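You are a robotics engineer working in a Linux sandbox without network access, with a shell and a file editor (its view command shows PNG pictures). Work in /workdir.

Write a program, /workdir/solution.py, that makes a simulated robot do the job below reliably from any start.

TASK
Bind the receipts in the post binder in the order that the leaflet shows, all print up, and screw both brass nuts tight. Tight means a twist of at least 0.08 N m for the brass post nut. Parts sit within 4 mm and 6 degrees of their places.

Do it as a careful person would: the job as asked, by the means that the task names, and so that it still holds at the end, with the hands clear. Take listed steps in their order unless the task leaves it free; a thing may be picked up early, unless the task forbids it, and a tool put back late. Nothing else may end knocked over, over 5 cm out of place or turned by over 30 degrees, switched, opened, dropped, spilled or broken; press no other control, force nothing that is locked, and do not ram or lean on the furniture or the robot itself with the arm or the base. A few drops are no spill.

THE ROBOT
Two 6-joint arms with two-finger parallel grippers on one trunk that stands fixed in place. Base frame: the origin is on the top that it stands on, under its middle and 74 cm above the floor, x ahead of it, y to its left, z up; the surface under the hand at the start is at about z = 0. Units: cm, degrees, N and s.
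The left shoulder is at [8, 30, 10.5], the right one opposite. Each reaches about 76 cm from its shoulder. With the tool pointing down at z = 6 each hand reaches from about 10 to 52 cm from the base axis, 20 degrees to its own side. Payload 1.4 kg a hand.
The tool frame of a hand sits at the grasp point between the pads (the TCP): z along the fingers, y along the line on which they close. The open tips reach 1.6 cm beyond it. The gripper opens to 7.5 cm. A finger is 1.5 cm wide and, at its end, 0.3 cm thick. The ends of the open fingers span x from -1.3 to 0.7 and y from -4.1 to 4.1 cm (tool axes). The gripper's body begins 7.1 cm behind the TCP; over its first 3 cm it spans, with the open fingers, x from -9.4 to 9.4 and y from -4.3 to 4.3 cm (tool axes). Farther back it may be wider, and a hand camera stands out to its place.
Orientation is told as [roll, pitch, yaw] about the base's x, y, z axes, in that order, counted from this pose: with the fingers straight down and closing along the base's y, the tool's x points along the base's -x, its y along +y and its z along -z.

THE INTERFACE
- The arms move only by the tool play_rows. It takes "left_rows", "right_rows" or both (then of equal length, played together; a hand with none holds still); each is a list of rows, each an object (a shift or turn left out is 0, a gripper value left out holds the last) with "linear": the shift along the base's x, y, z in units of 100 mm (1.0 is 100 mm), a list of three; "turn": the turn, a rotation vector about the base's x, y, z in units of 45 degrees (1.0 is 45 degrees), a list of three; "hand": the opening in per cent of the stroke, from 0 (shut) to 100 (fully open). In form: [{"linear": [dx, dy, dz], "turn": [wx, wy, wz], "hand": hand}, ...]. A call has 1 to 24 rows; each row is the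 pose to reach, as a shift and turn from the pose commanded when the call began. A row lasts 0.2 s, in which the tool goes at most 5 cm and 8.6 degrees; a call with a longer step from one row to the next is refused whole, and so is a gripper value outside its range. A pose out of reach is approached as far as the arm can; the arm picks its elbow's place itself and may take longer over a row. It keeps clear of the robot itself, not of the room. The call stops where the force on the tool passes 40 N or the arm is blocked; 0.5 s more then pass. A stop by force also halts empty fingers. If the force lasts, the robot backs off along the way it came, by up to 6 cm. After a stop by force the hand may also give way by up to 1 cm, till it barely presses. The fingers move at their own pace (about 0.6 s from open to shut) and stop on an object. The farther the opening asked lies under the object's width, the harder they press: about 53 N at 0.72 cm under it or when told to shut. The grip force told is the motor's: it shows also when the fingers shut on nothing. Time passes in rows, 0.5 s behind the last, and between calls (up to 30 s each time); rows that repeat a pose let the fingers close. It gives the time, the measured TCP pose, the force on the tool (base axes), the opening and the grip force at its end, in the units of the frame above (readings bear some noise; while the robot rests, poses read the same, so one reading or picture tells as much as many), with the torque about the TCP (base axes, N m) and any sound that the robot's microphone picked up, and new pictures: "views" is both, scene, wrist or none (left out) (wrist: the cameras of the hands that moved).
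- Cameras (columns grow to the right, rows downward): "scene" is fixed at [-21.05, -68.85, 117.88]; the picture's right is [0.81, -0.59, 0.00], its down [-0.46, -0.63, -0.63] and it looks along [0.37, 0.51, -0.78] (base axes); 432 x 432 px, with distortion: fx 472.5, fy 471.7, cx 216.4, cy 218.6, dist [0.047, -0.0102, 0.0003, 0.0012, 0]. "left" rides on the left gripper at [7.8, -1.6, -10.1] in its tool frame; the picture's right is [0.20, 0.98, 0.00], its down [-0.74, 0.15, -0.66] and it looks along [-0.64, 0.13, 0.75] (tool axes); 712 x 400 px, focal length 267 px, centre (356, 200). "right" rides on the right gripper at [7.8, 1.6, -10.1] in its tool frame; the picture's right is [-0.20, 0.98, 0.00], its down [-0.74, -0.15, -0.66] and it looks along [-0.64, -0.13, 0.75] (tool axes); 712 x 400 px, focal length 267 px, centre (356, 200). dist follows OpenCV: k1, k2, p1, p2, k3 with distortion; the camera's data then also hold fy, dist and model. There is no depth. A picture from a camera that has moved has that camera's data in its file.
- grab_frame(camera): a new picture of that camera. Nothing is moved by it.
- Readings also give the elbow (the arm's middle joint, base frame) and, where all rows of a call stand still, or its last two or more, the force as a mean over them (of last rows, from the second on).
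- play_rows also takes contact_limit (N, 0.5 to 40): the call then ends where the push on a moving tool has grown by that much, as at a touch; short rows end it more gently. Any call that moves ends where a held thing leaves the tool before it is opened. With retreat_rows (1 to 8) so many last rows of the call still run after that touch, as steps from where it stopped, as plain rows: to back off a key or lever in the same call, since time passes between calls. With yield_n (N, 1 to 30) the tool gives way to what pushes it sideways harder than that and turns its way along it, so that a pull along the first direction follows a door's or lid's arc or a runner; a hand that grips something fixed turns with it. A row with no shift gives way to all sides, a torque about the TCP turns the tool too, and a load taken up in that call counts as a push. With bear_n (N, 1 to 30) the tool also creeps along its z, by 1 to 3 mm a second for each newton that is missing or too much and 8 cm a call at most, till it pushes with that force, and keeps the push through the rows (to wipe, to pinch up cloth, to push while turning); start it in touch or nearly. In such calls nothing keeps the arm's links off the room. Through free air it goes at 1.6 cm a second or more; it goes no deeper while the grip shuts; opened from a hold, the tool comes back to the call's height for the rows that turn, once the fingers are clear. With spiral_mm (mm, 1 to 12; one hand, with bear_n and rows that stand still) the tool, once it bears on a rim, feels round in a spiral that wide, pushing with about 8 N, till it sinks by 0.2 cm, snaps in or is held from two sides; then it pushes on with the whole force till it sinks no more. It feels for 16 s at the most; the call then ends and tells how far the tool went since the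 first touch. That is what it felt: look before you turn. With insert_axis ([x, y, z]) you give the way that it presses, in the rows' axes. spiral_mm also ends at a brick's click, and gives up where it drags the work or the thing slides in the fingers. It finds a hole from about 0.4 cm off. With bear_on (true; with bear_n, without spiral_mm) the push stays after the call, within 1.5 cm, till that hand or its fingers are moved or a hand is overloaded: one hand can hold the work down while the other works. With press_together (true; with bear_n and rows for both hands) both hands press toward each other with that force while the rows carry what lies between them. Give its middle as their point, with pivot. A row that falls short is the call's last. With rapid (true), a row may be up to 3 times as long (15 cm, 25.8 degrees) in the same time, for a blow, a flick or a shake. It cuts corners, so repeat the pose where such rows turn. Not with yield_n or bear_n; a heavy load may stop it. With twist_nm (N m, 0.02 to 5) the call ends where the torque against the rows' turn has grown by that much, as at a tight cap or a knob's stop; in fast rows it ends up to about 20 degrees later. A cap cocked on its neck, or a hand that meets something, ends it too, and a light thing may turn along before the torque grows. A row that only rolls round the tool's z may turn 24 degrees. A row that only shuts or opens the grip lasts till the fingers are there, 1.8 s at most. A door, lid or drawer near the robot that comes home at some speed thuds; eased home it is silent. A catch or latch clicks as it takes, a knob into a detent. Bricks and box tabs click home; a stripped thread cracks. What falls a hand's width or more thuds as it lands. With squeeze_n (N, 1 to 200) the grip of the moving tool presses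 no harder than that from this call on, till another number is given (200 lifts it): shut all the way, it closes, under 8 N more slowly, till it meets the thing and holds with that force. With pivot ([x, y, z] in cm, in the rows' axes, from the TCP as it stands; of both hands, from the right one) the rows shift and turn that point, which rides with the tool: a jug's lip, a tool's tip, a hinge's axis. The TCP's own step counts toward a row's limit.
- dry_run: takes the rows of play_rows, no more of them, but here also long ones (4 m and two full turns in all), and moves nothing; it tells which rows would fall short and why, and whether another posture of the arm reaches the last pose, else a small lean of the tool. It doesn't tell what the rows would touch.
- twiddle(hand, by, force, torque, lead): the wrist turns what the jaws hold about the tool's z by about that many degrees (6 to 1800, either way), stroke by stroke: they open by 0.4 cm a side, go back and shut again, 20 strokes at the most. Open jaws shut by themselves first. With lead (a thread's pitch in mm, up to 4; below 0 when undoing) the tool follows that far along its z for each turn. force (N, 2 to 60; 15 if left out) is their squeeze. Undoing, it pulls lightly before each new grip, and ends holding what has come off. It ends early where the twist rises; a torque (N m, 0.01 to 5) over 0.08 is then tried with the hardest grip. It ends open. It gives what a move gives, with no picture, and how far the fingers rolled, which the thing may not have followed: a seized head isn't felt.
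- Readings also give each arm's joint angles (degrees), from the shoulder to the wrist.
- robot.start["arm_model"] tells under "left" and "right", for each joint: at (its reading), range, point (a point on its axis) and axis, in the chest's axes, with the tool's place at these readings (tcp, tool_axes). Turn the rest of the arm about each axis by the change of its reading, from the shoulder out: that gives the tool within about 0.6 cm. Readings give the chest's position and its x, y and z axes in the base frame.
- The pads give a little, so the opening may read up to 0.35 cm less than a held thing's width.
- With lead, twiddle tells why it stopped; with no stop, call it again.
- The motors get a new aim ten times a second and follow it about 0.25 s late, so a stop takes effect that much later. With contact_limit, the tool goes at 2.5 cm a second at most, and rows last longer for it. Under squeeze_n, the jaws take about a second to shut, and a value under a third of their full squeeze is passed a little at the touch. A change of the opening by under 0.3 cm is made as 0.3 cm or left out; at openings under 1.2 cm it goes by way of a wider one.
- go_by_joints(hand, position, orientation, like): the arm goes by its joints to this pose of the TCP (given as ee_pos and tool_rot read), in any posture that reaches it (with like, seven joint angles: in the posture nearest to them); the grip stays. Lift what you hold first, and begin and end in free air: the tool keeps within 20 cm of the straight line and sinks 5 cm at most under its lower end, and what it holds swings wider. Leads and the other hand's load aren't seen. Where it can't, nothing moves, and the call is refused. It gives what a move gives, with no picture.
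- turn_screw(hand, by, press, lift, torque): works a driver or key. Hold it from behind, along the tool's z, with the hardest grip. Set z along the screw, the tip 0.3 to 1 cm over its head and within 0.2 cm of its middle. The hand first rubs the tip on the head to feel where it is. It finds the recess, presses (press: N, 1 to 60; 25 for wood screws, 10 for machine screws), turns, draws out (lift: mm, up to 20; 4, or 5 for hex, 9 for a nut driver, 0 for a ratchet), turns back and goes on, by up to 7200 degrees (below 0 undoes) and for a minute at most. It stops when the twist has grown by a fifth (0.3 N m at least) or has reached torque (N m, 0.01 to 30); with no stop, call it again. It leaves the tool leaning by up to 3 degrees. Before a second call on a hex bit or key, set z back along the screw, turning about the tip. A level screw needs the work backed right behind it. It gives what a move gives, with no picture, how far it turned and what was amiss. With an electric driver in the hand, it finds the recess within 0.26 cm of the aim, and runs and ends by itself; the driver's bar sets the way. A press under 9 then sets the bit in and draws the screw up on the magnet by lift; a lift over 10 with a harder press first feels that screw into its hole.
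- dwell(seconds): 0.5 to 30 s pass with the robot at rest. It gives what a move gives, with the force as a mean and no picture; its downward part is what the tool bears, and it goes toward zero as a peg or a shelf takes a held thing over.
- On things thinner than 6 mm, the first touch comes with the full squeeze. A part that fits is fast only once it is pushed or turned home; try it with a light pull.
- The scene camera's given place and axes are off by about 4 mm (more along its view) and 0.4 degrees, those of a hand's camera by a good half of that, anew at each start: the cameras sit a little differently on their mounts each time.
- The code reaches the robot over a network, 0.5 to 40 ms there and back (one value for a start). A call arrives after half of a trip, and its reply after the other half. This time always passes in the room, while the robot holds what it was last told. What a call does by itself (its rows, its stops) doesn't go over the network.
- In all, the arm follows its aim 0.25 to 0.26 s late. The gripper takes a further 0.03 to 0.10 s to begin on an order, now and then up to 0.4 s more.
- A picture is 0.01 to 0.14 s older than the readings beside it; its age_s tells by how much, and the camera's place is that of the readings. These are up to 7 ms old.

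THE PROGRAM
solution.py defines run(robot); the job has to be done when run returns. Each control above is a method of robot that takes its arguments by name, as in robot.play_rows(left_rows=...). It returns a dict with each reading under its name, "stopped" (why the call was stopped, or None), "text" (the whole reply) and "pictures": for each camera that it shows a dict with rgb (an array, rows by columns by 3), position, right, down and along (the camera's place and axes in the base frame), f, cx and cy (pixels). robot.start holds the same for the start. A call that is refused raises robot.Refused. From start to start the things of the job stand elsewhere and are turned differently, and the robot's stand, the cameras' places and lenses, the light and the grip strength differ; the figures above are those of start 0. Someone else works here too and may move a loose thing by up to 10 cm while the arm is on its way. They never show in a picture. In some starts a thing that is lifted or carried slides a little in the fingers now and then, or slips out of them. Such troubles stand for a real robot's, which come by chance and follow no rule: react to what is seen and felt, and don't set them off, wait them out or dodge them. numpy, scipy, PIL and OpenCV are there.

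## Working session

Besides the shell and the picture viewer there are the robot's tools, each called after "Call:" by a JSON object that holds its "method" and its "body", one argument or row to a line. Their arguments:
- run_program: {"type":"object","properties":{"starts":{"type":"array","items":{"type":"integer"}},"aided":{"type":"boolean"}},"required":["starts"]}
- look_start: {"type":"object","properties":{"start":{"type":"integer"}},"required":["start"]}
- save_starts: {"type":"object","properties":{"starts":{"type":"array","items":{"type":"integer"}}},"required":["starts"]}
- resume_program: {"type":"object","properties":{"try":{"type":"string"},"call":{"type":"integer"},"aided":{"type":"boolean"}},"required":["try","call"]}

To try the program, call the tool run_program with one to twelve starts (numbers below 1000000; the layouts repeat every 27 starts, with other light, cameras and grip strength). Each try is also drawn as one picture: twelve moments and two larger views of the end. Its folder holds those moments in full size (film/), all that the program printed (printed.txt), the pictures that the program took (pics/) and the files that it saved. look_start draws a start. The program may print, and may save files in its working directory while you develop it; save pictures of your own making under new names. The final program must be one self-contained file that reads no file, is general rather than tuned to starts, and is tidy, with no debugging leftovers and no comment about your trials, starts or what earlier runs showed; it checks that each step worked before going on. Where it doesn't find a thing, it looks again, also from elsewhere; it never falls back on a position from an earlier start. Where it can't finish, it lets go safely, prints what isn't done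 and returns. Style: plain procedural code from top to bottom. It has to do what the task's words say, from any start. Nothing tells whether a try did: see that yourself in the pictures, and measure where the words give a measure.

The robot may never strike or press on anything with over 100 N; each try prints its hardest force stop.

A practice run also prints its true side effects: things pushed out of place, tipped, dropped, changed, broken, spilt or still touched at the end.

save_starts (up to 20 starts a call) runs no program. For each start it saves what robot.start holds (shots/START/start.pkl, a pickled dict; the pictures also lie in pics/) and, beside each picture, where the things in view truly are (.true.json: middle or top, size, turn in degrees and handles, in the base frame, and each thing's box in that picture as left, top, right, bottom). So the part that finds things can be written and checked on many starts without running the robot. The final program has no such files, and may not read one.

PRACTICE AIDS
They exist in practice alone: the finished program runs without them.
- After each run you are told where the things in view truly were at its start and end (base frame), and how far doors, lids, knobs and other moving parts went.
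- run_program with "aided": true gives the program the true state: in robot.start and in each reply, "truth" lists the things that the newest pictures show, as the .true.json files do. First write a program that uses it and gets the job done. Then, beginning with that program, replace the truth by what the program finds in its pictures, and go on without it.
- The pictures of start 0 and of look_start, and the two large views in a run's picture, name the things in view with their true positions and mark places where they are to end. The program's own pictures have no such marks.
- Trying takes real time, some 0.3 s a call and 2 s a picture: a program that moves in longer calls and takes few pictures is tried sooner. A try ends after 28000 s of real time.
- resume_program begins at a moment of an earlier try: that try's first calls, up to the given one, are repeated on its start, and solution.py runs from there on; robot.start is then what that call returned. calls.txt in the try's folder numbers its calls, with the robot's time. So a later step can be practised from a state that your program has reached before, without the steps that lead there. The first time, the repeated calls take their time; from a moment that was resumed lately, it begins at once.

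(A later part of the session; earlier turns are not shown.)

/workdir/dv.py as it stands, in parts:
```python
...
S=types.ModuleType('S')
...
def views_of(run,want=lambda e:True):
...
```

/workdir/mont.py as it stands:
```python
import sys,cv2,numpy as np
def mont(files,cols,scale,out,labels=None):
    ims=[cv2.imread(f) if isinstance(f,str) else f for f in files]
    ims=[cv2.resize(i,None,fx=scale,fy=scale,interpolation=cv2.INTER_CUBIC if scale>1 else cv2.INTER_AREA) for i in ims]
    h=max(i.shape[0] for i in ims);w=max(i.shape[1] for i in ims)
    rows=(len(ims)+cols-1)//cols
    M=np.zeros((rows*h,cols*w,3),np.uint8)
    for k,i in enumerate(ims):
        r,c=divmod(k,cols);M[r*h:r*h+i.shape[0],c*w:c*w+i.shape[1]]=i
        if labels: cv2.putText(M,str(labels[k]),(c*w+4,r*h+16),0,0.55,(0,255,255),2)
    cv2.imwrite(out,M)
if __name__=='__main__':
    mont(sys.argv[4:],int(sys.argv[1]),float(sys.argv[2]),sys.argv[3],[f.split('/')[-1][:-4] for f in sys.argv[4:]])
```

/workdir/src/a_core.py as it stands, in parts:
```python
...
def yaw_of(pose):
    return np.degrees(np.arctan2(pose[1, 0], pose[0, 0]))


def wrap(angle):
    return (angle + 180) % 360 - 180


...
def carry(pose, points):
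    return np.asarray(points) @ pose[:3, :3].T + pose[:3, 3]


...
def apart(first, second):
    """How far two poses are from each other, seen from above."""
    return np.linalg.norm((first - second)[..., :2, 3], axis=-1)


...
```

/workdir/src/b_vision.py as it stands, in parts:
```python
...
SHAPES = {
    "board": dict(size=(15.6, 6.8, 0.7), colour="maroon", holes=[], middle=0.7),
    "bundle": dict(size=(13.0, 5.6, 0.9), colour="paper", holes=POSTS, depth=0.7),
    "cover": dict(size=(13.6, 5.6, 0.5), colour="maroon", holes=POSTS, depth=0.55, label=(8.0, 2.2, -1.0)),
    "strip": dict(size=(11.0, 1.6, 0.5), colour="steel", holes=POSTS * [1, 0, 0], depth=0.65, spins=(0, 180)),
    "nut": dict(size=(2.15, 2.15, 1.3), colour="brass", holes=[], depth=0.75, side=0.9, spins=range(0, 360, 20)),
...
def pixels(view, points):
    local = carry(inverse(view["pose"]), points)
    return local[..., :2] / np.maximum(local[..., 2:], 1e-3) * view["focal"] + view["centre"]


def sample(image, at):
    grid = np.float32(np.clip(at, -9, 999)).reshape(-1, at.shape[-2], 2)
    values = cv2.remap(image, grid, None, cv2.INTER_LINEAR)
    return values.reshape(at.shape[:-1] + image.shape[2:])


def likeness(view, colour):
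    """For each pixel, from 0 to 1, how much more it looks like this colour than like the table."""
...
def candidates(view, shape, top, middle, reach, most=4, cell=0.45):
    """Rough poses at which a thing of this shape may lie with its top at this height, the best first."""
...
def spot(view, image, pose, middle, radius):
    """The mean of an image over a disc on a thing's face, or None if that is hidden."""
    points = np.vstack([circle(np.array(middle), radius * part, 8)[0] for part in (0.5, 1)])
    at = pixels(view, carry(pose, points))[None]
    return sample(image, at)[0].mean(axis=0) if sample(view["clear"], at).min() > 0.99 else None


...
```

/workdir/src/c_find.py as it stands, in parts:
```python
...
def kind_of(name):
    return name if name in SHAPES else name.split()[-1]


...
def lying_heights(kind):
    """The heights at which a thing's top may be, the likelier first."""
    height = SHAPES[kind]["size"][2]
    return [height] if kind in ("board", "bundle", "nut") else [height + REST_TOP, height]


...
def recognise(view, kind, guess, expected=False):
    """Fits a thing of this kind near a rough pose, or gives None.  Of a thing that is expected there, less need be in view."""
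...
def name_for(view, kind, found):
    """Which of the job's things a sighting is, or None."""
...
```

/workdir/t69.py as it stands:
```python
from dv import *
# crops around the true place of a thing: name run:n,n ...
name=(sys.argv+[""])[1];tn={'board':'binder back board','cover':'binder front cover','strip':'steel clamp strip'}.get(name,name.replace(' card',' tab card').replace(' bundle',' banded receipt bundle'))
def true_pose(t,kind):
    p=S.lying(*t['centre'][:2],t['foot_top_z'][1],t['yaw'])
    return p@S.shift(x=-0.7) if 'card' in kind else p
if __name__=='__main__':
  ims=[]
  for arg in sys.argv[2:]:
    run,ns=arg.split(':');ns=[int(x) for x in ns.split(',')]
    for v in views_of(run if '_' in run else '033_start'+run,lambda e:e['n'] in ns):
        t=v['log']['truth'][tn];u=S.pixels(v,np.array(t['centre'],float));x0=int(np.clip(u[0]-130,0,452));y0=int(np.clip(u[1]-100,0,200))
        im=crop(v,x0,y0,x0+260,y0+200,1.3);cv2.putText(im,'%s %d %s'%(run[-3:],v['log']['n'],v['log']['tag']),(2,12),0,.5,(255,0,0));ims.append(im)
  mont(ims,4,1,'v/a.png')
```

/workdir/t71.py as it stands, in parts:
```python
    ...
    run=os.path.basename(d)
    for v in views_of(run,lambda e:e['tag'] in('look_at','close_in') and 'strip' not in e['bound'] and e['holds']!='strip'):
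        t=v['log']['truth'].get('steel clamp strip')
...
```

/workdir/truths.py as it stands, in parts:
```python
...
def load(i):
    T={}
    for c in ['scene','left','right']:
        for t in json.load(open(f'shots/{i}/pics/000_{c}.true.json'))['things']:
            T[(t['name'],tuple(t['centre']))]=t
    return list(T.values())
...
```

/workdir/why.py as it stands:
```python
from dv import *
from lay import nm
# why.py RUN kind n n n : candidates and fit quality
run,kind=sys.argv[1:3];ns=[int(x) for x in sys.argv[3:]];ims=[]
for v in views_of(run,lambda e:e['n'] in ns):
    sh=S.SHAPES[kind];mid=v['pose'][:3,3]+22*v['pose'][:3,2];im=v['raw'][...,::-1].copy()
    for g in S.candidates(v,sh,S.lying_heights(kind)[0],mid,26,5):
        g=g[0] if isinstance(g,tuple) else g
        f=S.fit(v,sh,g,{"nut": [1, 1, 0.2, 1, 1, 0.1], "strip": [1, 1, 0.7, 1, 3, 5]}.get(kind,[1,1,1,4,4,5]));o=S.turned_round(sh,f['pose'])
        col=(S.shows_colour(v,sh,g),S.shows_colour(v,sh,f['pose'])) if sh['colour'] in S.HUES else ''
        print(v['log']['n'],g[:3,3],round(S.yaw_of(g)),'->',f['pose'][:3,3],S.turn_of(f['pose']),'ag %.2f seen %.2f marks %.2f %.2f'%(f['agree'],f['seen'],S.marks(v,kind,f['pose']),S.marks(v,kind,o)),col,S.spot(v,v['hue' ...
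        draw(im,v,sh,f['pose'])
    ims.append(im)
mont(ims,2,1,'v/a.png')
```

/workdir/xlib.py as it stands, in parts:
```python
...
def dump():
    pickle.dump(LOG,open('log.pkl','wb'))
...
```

```bash
cd /workdir && cat src/a_core.py
```

```text
"""Binds the receipts in the post binder.  Units: cm, degrees, N.  Poses are 4 x 4 matrices."""
import itertools

import cv2
import numpy as np
from scipy.spatial.transform import Rotation

# ---------------------------------------------------------------- the robot

SIDE = {"left": 1, "right": -1}
DOWN = np.diag([-1.0, 1.0, -1.0, 1.0])
LIMITS = np.array([[-148, 173], [-88, 118], [2, 175], [-88, 88], [2, 178], [-118, 118]], float)
LAG = np.array([0.3, 1.0, 1.0, 0.8, 0.85, 0.9])  # how far friction keeps a joint behind its command
SLACK = np.array([0.25, 0.08, 0.08, 0.15, 0.3, 0.2])  # play between a motor and its link
RUN_UP = np.array([1.0, 1.5, 2.0, -2.1, 2.5, 2.0])  # joint steps that together lower the tool about straight
FINGER_END = 1.6
FINGER_MIDDLE = -0.2

arms = {}
room = {}


class Trouble(Exception):
    """A step did not work."""


# ---------------------------------------------------------------- geometry

def shift(x=0.0, y=0.0, z=0.0):
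    pose = np.eye(4)
    pose[:3, 3] = x, y, z
    return pose


def turn(x=0.0, y=0.0, z=0.0):
    pose = np.eye(4)
    pose[:3, :3] = cv2.Rodrigues(np.radians([x, y, z]))[0]
    return pose


def nudge(step):
    return shift(*step[:3]) @ turn(*step[3:])


def turn_of(pose):
    return Rotation.from_matrix(pose[:3, :3]).as_rotvec(degrees=True)


def yaw_of(pose):
    return np.degrees(np.arctan2(pose[1, 0], pose[0, 0]))


def wrap(angle):
    return (angle + 180) % 360 - 180


def inverse(pose):
    return np.linalg.inv(pose)


def carry(pose, points):
    return np.asarray(points) @ pose[:3, :3].T + pose[:3, 3]


def carry_each(poses, points):
    return np.asarray(points) @ poses[..., :3, :3].swapaxes(-1, -2) + poses[..., None, :3, 3]


def apart(first, second):
    """How far two poses are from each other, seen from above."""
    return np.linalg.norm((first - second)[..., :2, 3], axis=-1)


def lying(x, y, z, yaw):
    return shift(x, y, z) @ turn(z=yaw)


def levelled(pose, z):
    return lying(pose[0, 3], pose[1, 3], z, yaw_of(pose))


def slopes(function, at, step=1e-3):
    """The value of a vector function and its Jacobian."""
    value = function(at)
    return value, np.stack([(function(at + step * unit) - value) / step for unit in np.eye(len(at))], axis=-1)


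# ---------------------------------------------------------------- kinematics

def links(hand, q):
    """The frames of the elbow, the wrist's pitch joint and the tool."""
    side = SIDE[hand]
    elbow = shift(6, 30 * side, 10.5) @ turn(z=-side * q[0]) @ shift(x=2) @ turn(y=q[1]) @ shift(z=26.4)
    wrist = elbow @ turn(y=q[2]) @ shift(-6, 0, 24.5) @ turn(y=q[3])
    tool = wrist @ shift(z=7.4) @ turn(x=-side * (q[4] - 90)) @ turn(z=-side * q[5]) @ shift(4.4, 0, 16.63)
    return elbow, wrist, tool


def forward(hand, q):
    return links(hand, q)[2]


def backward(hand, pose):
    """The joint angles for a tool pose, or for each of many.  Where the arm is too short, the elbow's is far past its end."""
    side = SIDE[hand]
    x, y, z = (pose[..., :3, :] @ [-4.4, 0, -16.63, 1] - [6, 30 * side, 10.5]).T
    ahead, left, up = (pose[..., row, :3].T for row in range(3))
    swing = np.arctan2(y, x)
    radial, across = ahead * np.cos(swing) + left * np.sin(swing), left * np.cos(swing) - ahead * np.sin(swing)
    sideways, pitch = np.arcsin(np.clip(-across[2], -1, 1)), np.arctan2(radial[2], up[2]) % (2 * np.pi)
    out, rise = np.hypot(x, y) - 2 - 7.4 * np.sin(pitch), z - 7.4 * np.cos(pitch)
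    upper, lower = 26.4, np.hypot(6, 24.5)
    cosine = (out ** 2 + rise ** 2 - upper ** 2 - lower ** 2) / (2 * upper * lower)
    bend = np.arccos(np.clip(cosine, -1, 1)) - (cosine > 1)
    shoulder = np.arctan2(out, rise) - np.arctan2(lower * np.sin(bend), upper + lower * cosine)
    elbow = bend + np.arctan2(6, 24.5)
    sine, cosine = np.sin(pitch), np.cos(pitch)
    roll = np.arctan2(across[0] * np.cos(sideways) + (radial[0] * sine + up[0] * cosine) * np.sin(sideways), radial[0] * cosine - up[0] * sine)
    return np.degrees([-side * swing, shoulder, elbow, pitch - shoulder - elbow, np.pi / 2 - side * sideways, -side * roll]).T


def tool_pose(hand):
    """Where the tool truly is: its readings with the offsets that the pictures have shown."""
    return forward(hand, arms[hand]["q"] + arms[hand]["offset"])


def joints_for(hand, pose):
    """The joint readings at which the tool is truly at this pose."""
    return backward(hand, pose) - arms[hand]["offset"]


def leeway(q):
    """How many degrees the joints are from their ends, and the elbow from being straight."""
    return np.minimum(np.minimum(q - LIMITS[:, 0], LIMITS[:, 1] - q).min(axis=-1), (q[..., 2] - 22) / 3)


# ---------------------------------------------------------------- moving

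def read_pose(reply, hand):
    pose = shift(*reply[hand + "_ee_pos"])
    pose[:3, :3] = Rotation.from_euler("xyz", reply[hand + "_tool_rot"], degrees=True).as_matrix()
    return pose @ DOWN


def take_readings(reply):
    for hand, arm in arms.items():
        arm["q"] = backward(hand, read_pose(reply, hand))
        arm["width"], arm["squeeze"] = reply[hand + "_gripper_width"], reply[hand + "_grasp_force"]


def start_arms(robot):
    room["robot"] = robot
    for hand, side in SIDE.items():
        mount = shift(7.81, -1.61 * side, -10.09)
        mount[:3, :3] = [[0.2030 * side, -0.7386, -0.6428], [0.9792, 0.1531 * side, 0.1332 * side], [0, -0.6565, 0.7543]]
        arms[hand] = dict(aim=read_pose(robot.start, hand), bias=np.zeros(6), offset=np.zeros(6),
                          doubt=np.eye(6) * 2.0 ** 2, mount=mount, cast=np.zeros(2), holds=None)
    take_readings(robot.start)
    for arm in arms.values():
        arm["seen_at"] = arm["q"]


def play(hand, commands, opening=None, again=True, **options):
    """Sends the joint commands as rows; once more if a force from before stops the very first.  False if they were cut short."""
    arm = arms[hand]
    aims = [arm["aim"]]
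    for command in commands:
        first, last = aims[-1], forward(hand, np.clip(command, LIMITS[:, 0] + 0.7, LIMITS[:, 1] - 0.7))
        way, rotation = last[:3, 3] - first[:3, 3], turn_of(last @ inverse(first))
        count = int(max(np.linalg.norm(way) / 4.9, np.linalg.norm(rotation) / 8.4)) + 1
        for part in np.arange(1, count + 1) / count:
            aims.append(turn(*rotation * part) @ first)
            aims[-1][:3, 3] = first[:3, 3] + way * part
    for begin in range(1, len(aims), 24):
        rows = []
        for aim in aims[begin:begin + 24]:
            rows.append({"linear": ((aim - arm["aim"])[:3, 3] / 10).tolist(),
                         "turn": (turn_of(aim @ inverse(arm["aim"])) / 45).tolist()})
            if opening is not None:
                rows[-1]["hand"] = float(np.clip(opening / 7.5 * 100, 0, 100))
        reply = room["robot"].play_rows(**{hand + "_rows": rows}, **options)
        take_readings(reply)
        arm["aim"], arm["stopped by"] = aims[begin:begin + 24][-1], reply["stopped"] or ""
        if reply["stopped"] or "out of reach" in reply["text"]:
            arm["aim"] = read_pose(reply, hand)
            at_once = begin == 1 and "in row 1 " in arm["stopped by"] and "force" in arm["stopped by"]
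            return again and at_once and play(hand, commands, opening, False, **options)
    return True


def follow(hand, path, opening=None, **options):
    """Moves through joint readings, with each joint's command ahead by what its friction takes."""
    arm = arms[hand]
    last, push, commands = arm["q"], np.zeros(6), []
    for q in path:
        moves = np.abs(q - last) > 0.12
        push, last = np.where(moves, np.sign(q - last), push), np.where(moves, q, last)
        commands.append(q + arm["bias"] + push * LAG)
    return play(hand, commands + commands[-1:], opening, **options)


def joint_line(hand, first, last):
    """Steps from one set of joint angles to another, slow at both ends."""
    a, b = forward(hand, first), forward(hand, last)
    size = max(np.linalg.norm((a - b)[:3, 3]) / 3.0, np.abs(last - first).max() / 5.5)
    count = int(size + min(size, 1.0)) + 1
    parts = np.arange(1, count + 1) / count
    return [first + (last - first) * part for part in (parts + parts ** 2 * (3 - 2 * parts)) / 2]


def reach(hand, pose):
    q = joints_for(hand, pose)
    if leeway(q) < -2:
        raise Trouble("a pose is out of reach")
    return q


def slide(hand, pose, opening=None, step=1.5):
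    """Takes the tool straight to a pose near by."""
    first = tool_pose(hand)
    way, rotation = pose[:3, 3] - first[:3, 3], turn_of(pose @ inverse(first))
    count = int(max(np.linalg.norm(way), np.linalg.norm(rotation) / 3) / step) + 1
    path = []
    for part in np.arange(1, count + 1) / count:
        between = turn(*rotation * part) @ first
        between[:3, 3] = first[:3, 3] + way * part
        path.append(reach(hand, between))
    if not follow(hand, path, opening):
        raise Trouble("a move was stopped")


def approach(hand, q, opening=None, learn=0.5):
    """Comes down on these joint readings with every joint going the same way as always, which takes up its play."""
    arm = arms[hand]
    lag = np.sign(RUN_UP) * LAG
    run_up = [q - RUN_UP - lag] * 3 + [q + lag - RUN_UP * left for left in (1, 0.65, 0.35, 0.15, 0, 0, 0)]
    if not play(hand, [command + arm["bias"] for command in run_up], opening):
        raise Trouble("a move was stopped")
    arm["bias"] = np.clip(arm["bias"] + learn * (q - arm["q"]), -1.5, 1.5)


def shoulder_turn(hand, q, depth):
    """The turn of the shoulder alone that lowers the tool by so much."""
    unit = np.eye(6)[1]
    return unit * depth / (forward(hand, q) - forward(hand, q + unit))[2, 3]


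def dip(hand, depth):
    """Lowers the tool by the shoulder alone, so that the other joints stay where friction holds them."""
    arm = arms[hand]
    change = shoulder_turn(hand, arm["q"], depth)
    change += np.sign(change) * LAG
    play(hand, [arm["q"] + arm["bias"] + change * part for part in (0.2, 0.4, 0.6, 0.8, 1, 1)])


def set_fingers(hand, opening, squeeze=200):
    play(hand, [backward(hand, arms[hand]["aim"])], opening, squeeze_n=squeeze)
```

```bash
cd /workdir && python why.py 033_start239 "orange card" 118 149 151 153 2>&1 | cut -c1-200 | head -20
```

```text
118 [43.97  6.    1.5 ] 40 -> [44.37  5.86  0.83] [-0.07 -4.72 41.08] ag 0.25 seen 0.80 marks 0.29 0.17 (False, True) [ 0.64 -0.76]
118 [51.62  3.3   1.5 ] 50 -> [52.04  3.64  1.33] [ 3.24  1.52 48.73] ag 0.25 seen 0.65 marks 0.24 0.09 (True, True) [ 0.6  -0.64]
```

View /workdir/v/a.png

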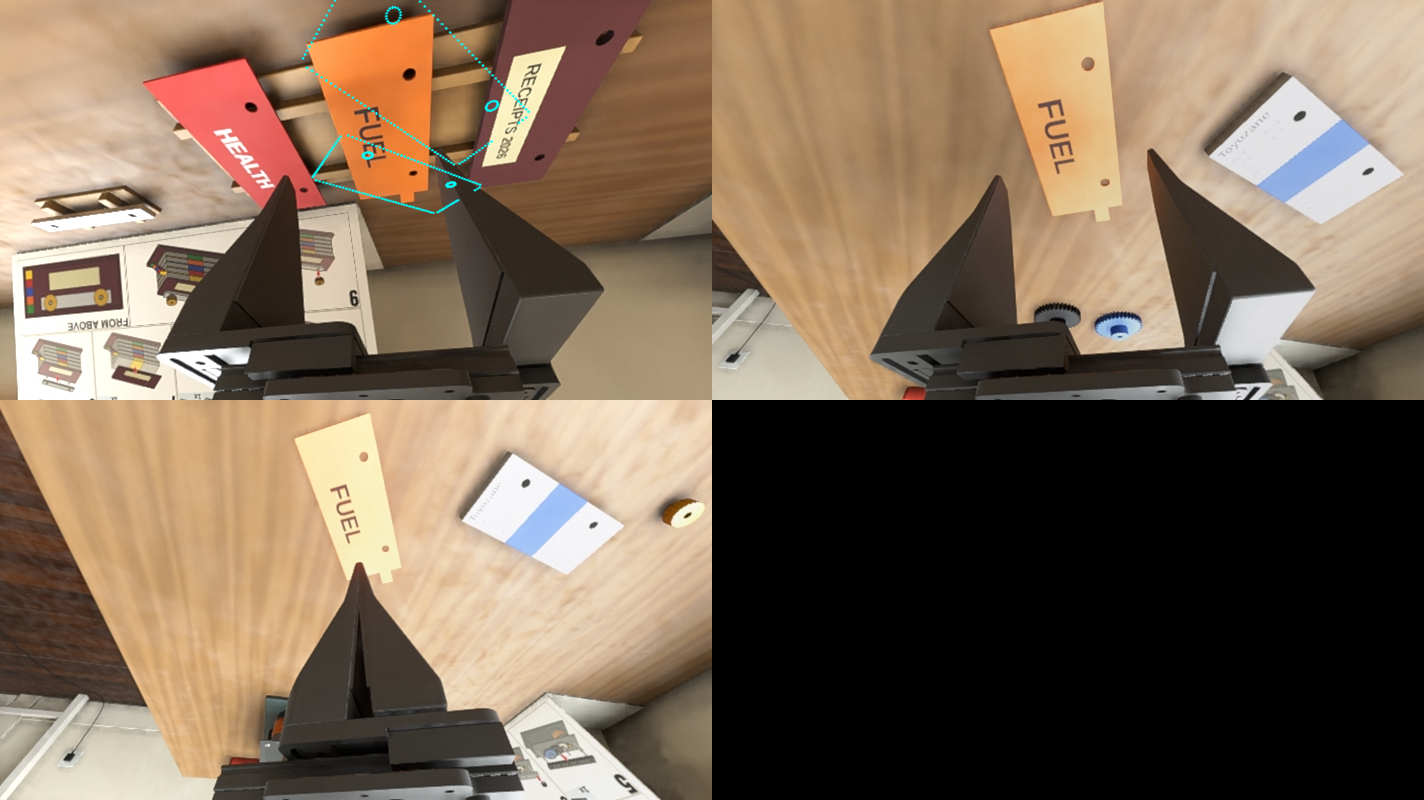

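```bash
cd /workdir && ./nt 033_start216 296 366 40 170 | grep -v stud; echo; ./nt 033_start219 140 156 20 170| grep -v stud; echo; ./nt 033_start229 525 556 20 170| grep -v stud; ./nt 033_start229 726 742 20 170| grep -v stud
```

```text
[296] held yellow card ag 0.99 seen 0.75 d [-0.07 0.01 -0.02] [ 0.37 0.13 -0. ] T[25.5, 31.0] y9.0 t1 z[5.8, 6.2] 
[300] == plan yellow card left straight lean 0 along -0 [0. 0. 4.6] [-0. -0. -0.] from [16. 7.24 0.2 ] [ 0. 0. -60.]
[303] top red bundle ag 0.91 seen 1.00 d [ 0.04 -0.08 -0.2 ] [-0.17 0.22 -0.24] T[32.4, 3.2] y-90.0 t0 z[4.1, 5.0] T[32.5, 2.5] y-90.0 t0 z[0.0, 8.3]
[306] close yellow card None T[17.1, 6.3] y-62.0 t0 z[0.0, 0.2]
[308] TROUBLE yellow card it is not where it was
[327] == plan yellow card left straight lean 8 along -0 [0. 0. 4.6] [-0. 0. 0.] from [14.87 7.13 1.5 ] [ 0. 0. -60.02]
[332] top red bundle ag 0.88 seen 0.85 d [-0.11 -0.14 -0.18] [-0.54 0.15 -0.36] T[32.4, 3.2] y-90.0 t0 z[4.1, 5.0] T[32.5, 2.5] y-90.0 t0 z[0.0, 8.3]
[335] close yellow card None T[17.1, 6.3] y-62.0 t0 z[0.0, 0.2]
[337] TROUBLE yellow card it is not where it was
[353] == plan yellow card left straight lean 0 along -0 [-0. 0. 4.6] [0. 0. 0.] from [14.87 7.21 1.5 ] [ 0. 0. -59.9]
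[358] top red bundle ag 0.91 seen 1.00 d [-0.01 -0.03 -0.11] [-0.1 0.05 0.11] T[32.4, 3.2] y-90.0 t0 z[4.1, 5.0] T[32.5, 2.5] y-90.0 t0 z[0.0, 8.3]
[361] close yellow card None T[17.1, 6.3] y-62.0 t0 z[0.0, 0.2]
[363] TROUBLE yellow card it is not where it was

[140] held orange card ag 0.88 seen 0.77 d [-0.03 -0.01 -0.02] [ 0.58 -7.94 -0.25] T[32.3, 7.4] y-90.0 t5 z[4.4, 5.8] 
[141] lowered [-0.06 0.07 0.01] F [2.9, 0.8, 3.5] T [-0.02, 0.1, -0.12] w 5.48 g 60.2
[144] top orange card ag 0.80 seen 1.00 d [-0.11 -0.12 0.39] [0.15 2.3 0.17] T[32.4, 7.4] y-90.0 t0 z[1.8, 2.0] T[32.4, 7.5] y-90.0 t0 z[0.0, 8.3]
[144] == plan orange bundle left straight lean 0 along -0 [ 0. -0. 2.2] [ 0. -0. 0.] from [15.98 -9.97 0.9 ] [ 0. 0. -23.9]
[147] top orange card ag 0.86 seen 0.99 d [0.08 0.14 0.22] [ 0.43 1.42 -0.01] T[32.4, 7.4] y-90.0 t0 z[1.8, 2.0] T[32.4, 7.5] y-90.0 t0 z[0.0, 8.3]
[150] close orange bundle None T[14.0, -3.9] y-21.0 t0 z[0.0, 0.9]
[152] TROUBLE orange bundle it is not where it was

[525] lowered [ 0. -0.05 0.2 ] F [7.5, -5.7, 4.8] T [-0.11, 0.15, -0.13] w 1.49 g 54.9
[528] top cover ag 0.92 seen 0.47 d [-0.13 -0.08 -0.02] [-0.45 -0.34 -1.03] T[32.4, 8.1] y-91.0 t0 z[6.1, 6.6] T[32.4, 7.4] y-90.0 t0 z[0.0, 8.3]
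[528] top strip ag 0.84 seen 1.00 d [0.13 0.01 0.01] [ 0.07 -0.5 1.09] T[34.1, 8.1] y90.0 t0 z[7.4, 7.9] T[32.4, 7.4] y-90.0 t0 z[0.0, 8.3]
[528] == plan first nut left straight lean -10 along 0 [-4. 1.7 8.45] [ 0. 0. 160.] from [39.85 10.03 1.3 ] [0. 0. 0.]
[532] top cover ag 0.87 seen 0.43 d [-0.01 -0.01 -0.31] [ 0.2 -0.53 0.13] T[32.4, 8.1] y-91.0 t0 z[6.1, 6.6] T[32.4, 7.4] y-90.0 t0 z[0.0, 8.3]
[532] top strip ag 0.87 seen 0.77 d [0.04 0.06 0.9 ] [ 0.11 -0.21 1.09] T[34.1, 8.1] y90.0 t0 z[7.4, 7.9] T[32.4, 7.4] y-90.0 t0 z[0.0, 8.3]
[535] close first nut None N[39.2, 10.8, 0.7] y-137.0 t0 z[0.0, 1.3] N[55.7, -28.8, 0.7] y-140.0 t0 z[0.0, 1.3]
[537] TROUBLE first nut it is not where it was
[541] == plan first nut left straight lean 8 along -0 [-4. 1.7 8.45] [-0. 0. 60.] from [39.58 10.3 1.3 ] [0. 0. 0.]
[544] top cover ag 0.98 seen 0.67 d [0.03 0.09 0.24] [ 1.03 -0.15 0.19] T[32.4, 8.1] y-91.0 t0 z[6.1, 6.6] T[32.4, 7.4] y-90.0 t0 z[0.0, 8.3]
[544] top strip ag 0.64 seen 0.80 d [0.08 0.12 0.77] [-0.04 0.25 2.06] T[34.1, 8.1] y90.0 t0 z[7.4, 7.9] T[32.4, 7.4] y-90.0 t0 z[0.0, 8.3]
[726] top first nut ag 0.91 seen 1.00 d [ 0.02 0.03 -0.02] [-0.26 0.13 0. ] N[39.2, 10.8, 0.7] y-137.0 t0 z[0.0, 1.3] N[34.3, 11.9, 8.0] y-95.0 t0 z[7.4, 8.7] T[32.5, 7.4
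[728] stroke 3 turns 6.25 z 8.70 at 10 of 12 F [0.5, -0.2, 0.5] T [0.04, -0.1, -0.09] w 1.98 g 23.0 T[32.5, 7.4] y-91.0 t0 z[0.0, 8.3]
[732] top first nut ag 0.83 seen 1.00 d [ 0.01 -0.04 0.04] [-0.16 0.17 -0. ] N[39.2, 10.8, 0.7] y-137.0 t0 z[0.0, 1.3] N[34.3, 11.9, 8.0] y-95.0 t0 z[7.4, 8.7] T[32.5, 7.
[734] stroke 4 turns 6.32 z 8.73 at 10 of 12 F [1.1, -0.2, 0.2] T [0.06, -0.02, -0.14] w 1.95 g 23.7 T[32.5, 7.4] y-91.0 t0 z[0.0, 8.3]
[738] TROUBLE second nut it is not where it was
```

```bash
cd /workdir && cat > t74.py <<'EOF'
from dv import *
ims=[]
for arg in sys.argv[1:]:
    run,ns=arg.split(':');ns=[int(x) for x in ns.split(',')]
    for v in views_of(run if '_' in run else '033_start'+run,lambda e:e['n'] in ns):
        im=cv2.resize(v['raw'][...,::-1],None,fx=.66,fy=.66,interpolation=cv2.INTER_AREA);cv2.putText(im,'%s %d %s'%(run[-3:],v['log']['n'],v['log']['tag']),(2,12),0,.5,(255,0,0));ims.append(im)
mont(ims,3,1,'v/a.png')
EOF
python t74.py 216:306,308,335 219:150,152 229:535,537,549,551,738
```

```text
(no output)
```

View /workdir/v/a.png

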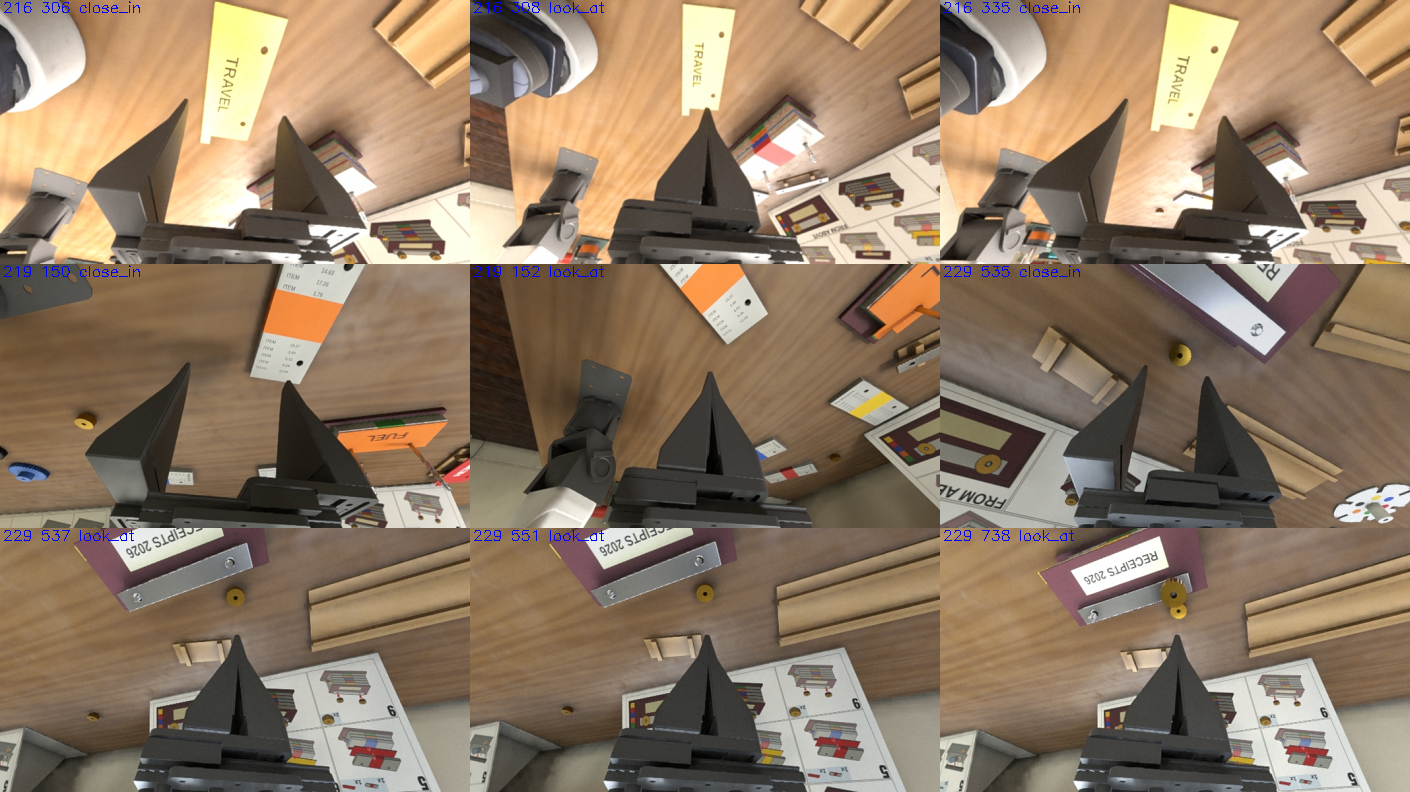

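```bash
cd /workdir && python why.py 033_start216 "yellow card" 306 308 335 | cut -c1-200 | head; python why.py 033_start229 nut 535 537 551 738 | cut -c1-200 | head -20
```

```text
306 [13.96 10.1   1.5 ] 120 -> [14.75  9.32  0.2 ] [  1.3    1.   120.26] ag 0.59 seen 0.83 marks 0.02 0.04 (True, False) [-0.   -0.23]
335 [14.01  9.94  1.5 ] 120 -> [14.83  9.21  0.19] [  1.28   1.74 119.9 ] ag 0.60 seen 0.83 marks 0.01 0.01 (True, True) [ 0.   -0.26]
335 [10.86 13.99  1.5 ] 130 -> [12.33 13.54  0.2 ] [  1.19   1.09 120.02] ag 0.50 seen 0.52 marks 0.01 0.01 (True, True) [ 0.26 -0.29]
535 [39.19 10.    1.3 ] 0 -> [39.15 10.23  1.45] [ 0.13 -0.08  0.  ] ag 0.87 seen 1.00 marks 1.15 1.15  [ 0.26 -0.28]
535 [30.19 13.15  1.3 ] 0 -> [30.25 13.21  1.28] [ 0.05 -0.09  0.  ] ag 0.22 seen 0.96 marks 0.03 0.03  None
535 [65.29 -3.5   1.3 ] 0 -> [65.12 -4.09  1.33] [-0.03 -0.17  0.  ] ag 0.40 seen 1.00 marks 0.02 0.02  [ 0.07 -0.11]
535 [33.34 16.3   1.3 ] 0 -> [33.22 16.4   1.37] [0.12 0.01 0.  ] ag 0.23 seen 1.00 marks 0.01 0.01  [ 0.03 -0.01]
535 [54.94 -8.45  1.3 ] 0 -> [54.94 -8.38  1.29] [-0.09 -0.14 -0.  ] ag 0.33 seen 0.90 marks 0.18 0.18  None
537 [39.41 10.23  1.3 ] 0 -> [39.41 10.2   1.33] [-0.05 -0.27  0.  ] ag 0.87 seen 1.00 marks 2.06 2.06  [ 0.24 -0.2 ]
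537 [ 65.06 -14.52   1.3 ] 0 -> [ 65.03 -13.59   1.25] [-0. -0.  0.] ag 0.62 seen 0.33 marks 0.00 0.00  [ 0.23 -0.52]
537 [35.36 12.48  1.3 ] 0 -> [35.41 12.37  1.3 ] [-0.01  0.01 -0.  ] ag 0.31 seen 1.00 marks 0.04 0.04  [0.02 0.03]
537 [ 60.11 -17.22   1.3 ] 0 -> [ 58.85 -14.16   1.07] [-0.06 -0.02  0.  ] ag 0.47 seen 1.00 marks 0.09 0.09  [ 0.04 -0.04]
537 [32.21  9.78  1.3 ] 0 -> [32.09  9.81  1.3 ] [-0. -0.  0.] ag 0.40 seen 0.47 marks 0.00 0.00  [ 0.03 -0.06]
551 [38.84 10.55  1.3 ] 0 -> [39.07 10.49  1.23] [ 0.06  0.   -0.  ] ag 0.89 seen 1.00 marks 2.24 2.24  [ 0.23 -0.19]
551 [35.24 12.8   1.3 ] 0 -> [35.26 12.59  1.34] [ 0.   -0.06 -0.  ] ag 0.22 seen 1.00 marks 0.04 0.04  [0.02 0.04]
551 [ 61.34 -17.35   1.3 ] 0 -> [ 62.64 -16.56   1.34] [-0.06 -0.14 -0.  ] ag 0.25 seen 1.00 marks 0.17 0.17  [ 0.05 -0.03]
551 [ 59.54 -16.     1.3 ] 0 -> [ 57.61 -14.27   1.11] [ 0.03 -0.01 -0.  ] ag 0.36 seen 1.00 marks 0.04 0.04  [ 0.22 -0.17]
551 [46.04 -0.25  1.3 ] 0 -> [45.82 -0.18  1.28] [ 0.18 -0.04 -0.  ] ag 0.43 seen 1.00 marks 0.08 0.08  [ 0.18 -0.13]
738 [ 60.77 -17.54   1.3 ] 0 -> [ 57.51 -15.23   1.01] [ 0.05 -0.05  0.  ] ag 0.38 seen 1.00 marks 0.05 0.05  [ 0.21 -0.17]
738 [38.72  9.91  1.3 ] 0 -> [38.87 10.11  1.31] [ 0.01  0.01 -0.  ] ag 0.60 seen 1.00 marks 2.21 2.21  [ 0.24 -0.2 ]
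738 [35.57 -1.34  1.3 ] 0 -> [35.47 -1.55  1.29] [-0.06 -0.12 -0.  ] ag 0.47 seen 1.00 marks 0.19 0.19  [0.38 0.02]
738 [ 58.52 -16.19   1.3 ] 0 -> [ 57.11 -14.01   1.09] [-0.    0.02 -0.  ] ag 0.51 seen 1.00 marks 0.76 0.76  [ 0.09 -0.06]
738 [35.57  1.81  1.3 ] 0 -> [35.6   1.76  1.31] [-0.05 -0.02 -0.  ] ag 0.23 seen 1.00 marks 0.02 0.02  [0.03 0.  ]
```

```bash
cd /workdir && cat > t75.py <<'EOF'
from dv import *
from t69 import true_pose
ims=[]
for v in views_of('033_start239',lambda e:150<e['n']<225):
    t=v['log']['truth']['orange tab card'];tp=true_pose(t,'card')
    u=S.pixels(v,S.carry(tp,[(-5,0,0),(0,0,0),(5,0,0)]))
    if S.sample(v['clear'],u[None])[0].mean()<.6: continue
    im=cv2.resize(v['raw'][...,::-1],None,fx=.66,fy=.66,interpolation=cv2.INTER_AREA);cv2.putText(im,'%d %s'%(v['log']['n'],v['log']['tag']),(2,12),0,.5,(255,0,0));ims.append(im)
    print(v['log']['n'],v['hand'],v['pose'][:3,3],S.spot(v,v['hue'],tp,(4,-1,0),.5),S.spot(v,v['rgb'],tp,(4,-1,0),.5))
mont(ims[:9],3,1,'v/a.png')
EOF
python t75.py | head -20
```

```text
151 right [ 17.69 -51.31  22.52] None None
155 right [ 17.65 -51.37  22.51] None None
157 right [ 21.65 -34.45  22.59] [ 0.1  -0.24] [254.78 242.26 184.57]
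180 right [ 13.25 -44.64  22.53] [ 0.05 -0.21] [254.67 251.64 201.64]
200 right [ 25.52 -47.43  22.73] [ 0.02 -0.23] [254.75 254.74 198.65]
222 right [ 17.49 -51.33  22.62] None None
224 right [ 21.71 -34.4   22.52] [ 0.05 -0.24] [254.81 251.65 192.39]
```

View /workdir/v/a.png

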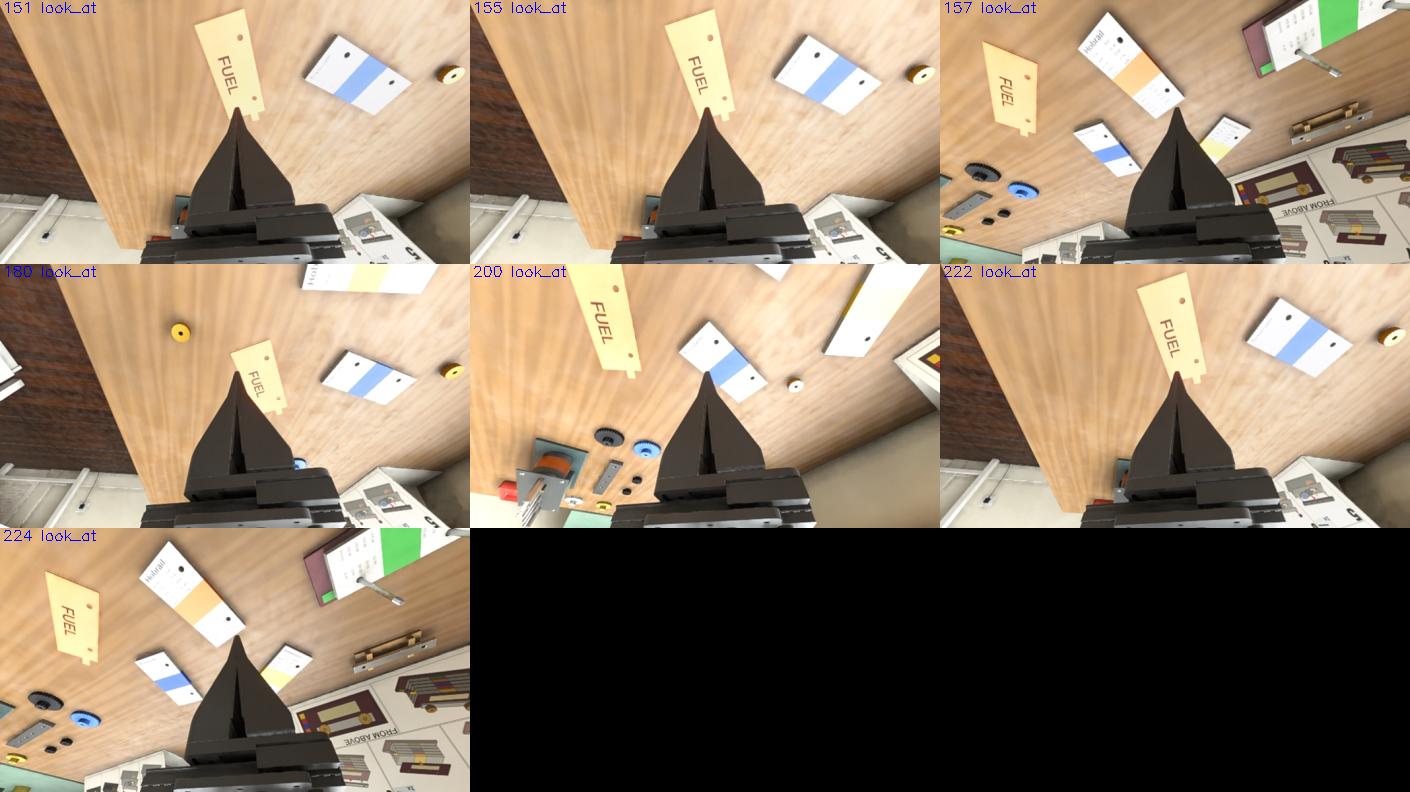

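```bash
cd /workdir && cat > t76.py <<'EOF'
# recognition of every fully visible lying thing; usage: t76.py part runs...
from dv import *
from t69 import true_pose
TN=lambda n:{'board':'binder back board','cover':'binder front cover','strip':'steel clamp strip'}.get(n,n.replace(' card',' tab card').replace(' bundle',' banded receipt bundle'))
part=int(sys.argv[1]);out=[]
dirs=[d for r in sys.argv[2:] for d in sorted(glob.glob('runs/%s*'%r))]
for d in dirs[part::2]:
    run=os.path.basename(d)
    for v in views_of(run,lambda e:e['tag'] in('look_at','close_in') and e['holds'] is None):
        T=v['log']['truth']
        items=[(n,T.get(TN(n))) for n in S.STACK if n not in v['log']['bound']]+[('first nut',t) for t in T.get('nuts',[])]
        for name,t in items:
            if t is None or t['foot_top_z'][1]>2.2 or t['tilt']>5: continue
            kind=S.kind_of(name);sh=S.SHAPES[kind];tp=true_pose(t,name)
            if 'binder back board' in T and np.linalg.norm(np.subtract(t['centre'],T['binder back board']['centre'])[:2])<3: continue
            L,W,_=sh['size']
            u=S.pixels(v,S.carry(tp,[(x*(L/2+.5),y*(W/2+.5),0) for x in(-1,-.5,0,.5,1) for y in(-1,0,1)]))
            ray=(tp-v['pose'])[:3,3]
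            if S.sample(v['clear'],u[None])[0].min()<.99 or np.linalg.norm(ray)>32 or np.hypot(*ray[:2])>-1.5*ray[2]: continue
            top=S.lying_heights(kind)[0]
            ok=None
            for g in S.candidates(v,sh,top,tp[:3,3],8,2):
                f=S.recognise(v,kind,g)
                if f is not None and S.apart(f['pose'],tp)<4.5: ok=f;break
            nm=ok and (S.name_for(v,kind,ok) if kind=='bundle' else name)
            face=S.spot(v,v['rgb'],tp,(4.5,-.5,0) if L>12 else (0,0.5,0),.4)
            out.append((run,v['log']['n'],name,ok is not None,nm==name,face,np.linalg.norm(ray),None if ok is None else abs(S.wrap(S.yaw_of(ok['pose'])-t['yaw']))))
pickle.dump(out,open('rec_%d.pkl'%part,'wb'))
EOF
cat > t77.py <<'EOF'
import pickle,numpy as np,collections
np.set_printoptions(precision=0,suppress=True,linewidth=200)
R=pickle.load(open('rec_0.pkl','rb'))+pickle.load(open('rec_1.pkl','rb'))
by=collections.defaultdict(list)
for r in R: by[r[2]].append(r)
for k,v in by.items():
    bad=[r for r in v if not r[4]]
    print(k,len(v),'fail',len(bad),'misnamed',sum(r[3] and not r[4] for r in v),'flipped',sum(bool(r[3] and r[7]>30) for r in v) if k not in('strip','first nut') else '', ' '.join('%s:%d'%(r[0][:3]+'_'+r[0][9:],r[1]) for r in bad[:9]))
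EOF
time (python t76.py 0 029 031 033 & python t76.py 1 029 031 033; wait) 2>&1 | tail -5; python t77.py | cut -c1-260
```

```text
cover 46 fail 2 misnamed 0 flipped 0 031_86:30 033_227:351
red bundle 29 fail 5 misnamed 0 flipped 0 031_60:393 031_63:198 033_216:142 033_222:203 033_222:208
first nut 284 fail 29 misnamed 0 flipped  029_61:33 029_61:304 029_61:304 031_60:25 031_65:8 031_65:10 031_71:10 031_86:7 031_86:11
blue card 27 fail 0 misnamed 0 flipped 0 
orange bundle 40 fail 3 misnamed 0 flipped 0 033_227:42 033_239:14 031_77:12
blue bundle 60 fail 1 misnamed 0 flipped 0 033_229:166
yellow bundle 52 fail 5 misnamed 0 flipped 0 031_56:24 031_86:52 031_86:298 033_222:7 033_222:15
strip 108 fail 64 misnamed 0 flipped  029_61:229 029_61:240 031_60:9 031_60:22 031_60:542 031_78:7 031_86:17 031_86:26 033_218:361
orange card 25 fail 2 misnamed 0 flipped 0 033_239:35 031_81:26
red card 77 fail 46 misnamed 0 flipped 0 031_56:71 031_56:76 031_56:81 031_56:86 031_56:94 031_56:99 031_56:104 031_56:109 031_56:117
green card 24 fail 0 misnamed 0 flipped 0 
green bundle 34 fail 6 misnamed 0 flipped 0 031_60:48 031_65:6 031_65:8 031_65:10 033_221:27 029_59:15
yellow card 21 fail 3 misnamed 0 flipped 0 033_216:306 033_216:335 033_216:361
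real	1m18.920s
user	2m26.227s
sys	0m6.389s
```

```bash
cd /workdir && cat > t78.py <<'EOF'
from dv import *
ims=[]
for run,n,c in [('239',149,'orange'),('239',157,'orange'),('216',306,'yellow'),('216',308,'yellow'),('239',35,'orange')]:
    for v in views_of('033_start'+run,lambda e:e['n']==n):
        rgb=v['rgb'];logs=np.log(rgb+10)
        w=np.float32(np.linalg.norm(v['hue']-S.WOOD,axis=2)[::8,::8]<0.15)*np.where(rgb[::8,::8,0]<250,1,.1).astype('f4')+1e-3
        wl=cv2.resize(cv2.GaussianBlur(logs[::8,::8,1]*w,(0,0),7)/cv2.GaussianBlur(w,(0,0),7),(712,400))
        bl=np.clip((rgb[...,0]-243)/8,0,1)*np.clip((logs[...,1]-wl-.04)/.1,0,1)
        for x in (v['raw'][...,::-1],S.likeness(v,c),bl):
            if x.ndim==2: x=np.uint8(np.dstack([x]*3)*255)
            ims.append(cv2.resize(x,None,fx=.6,fy=.6,interpolation=cv2.INTER_AREA))
mont(ims,3,1,'v/a.png')
EOF
python t78.py
```

```text
(no output)
```

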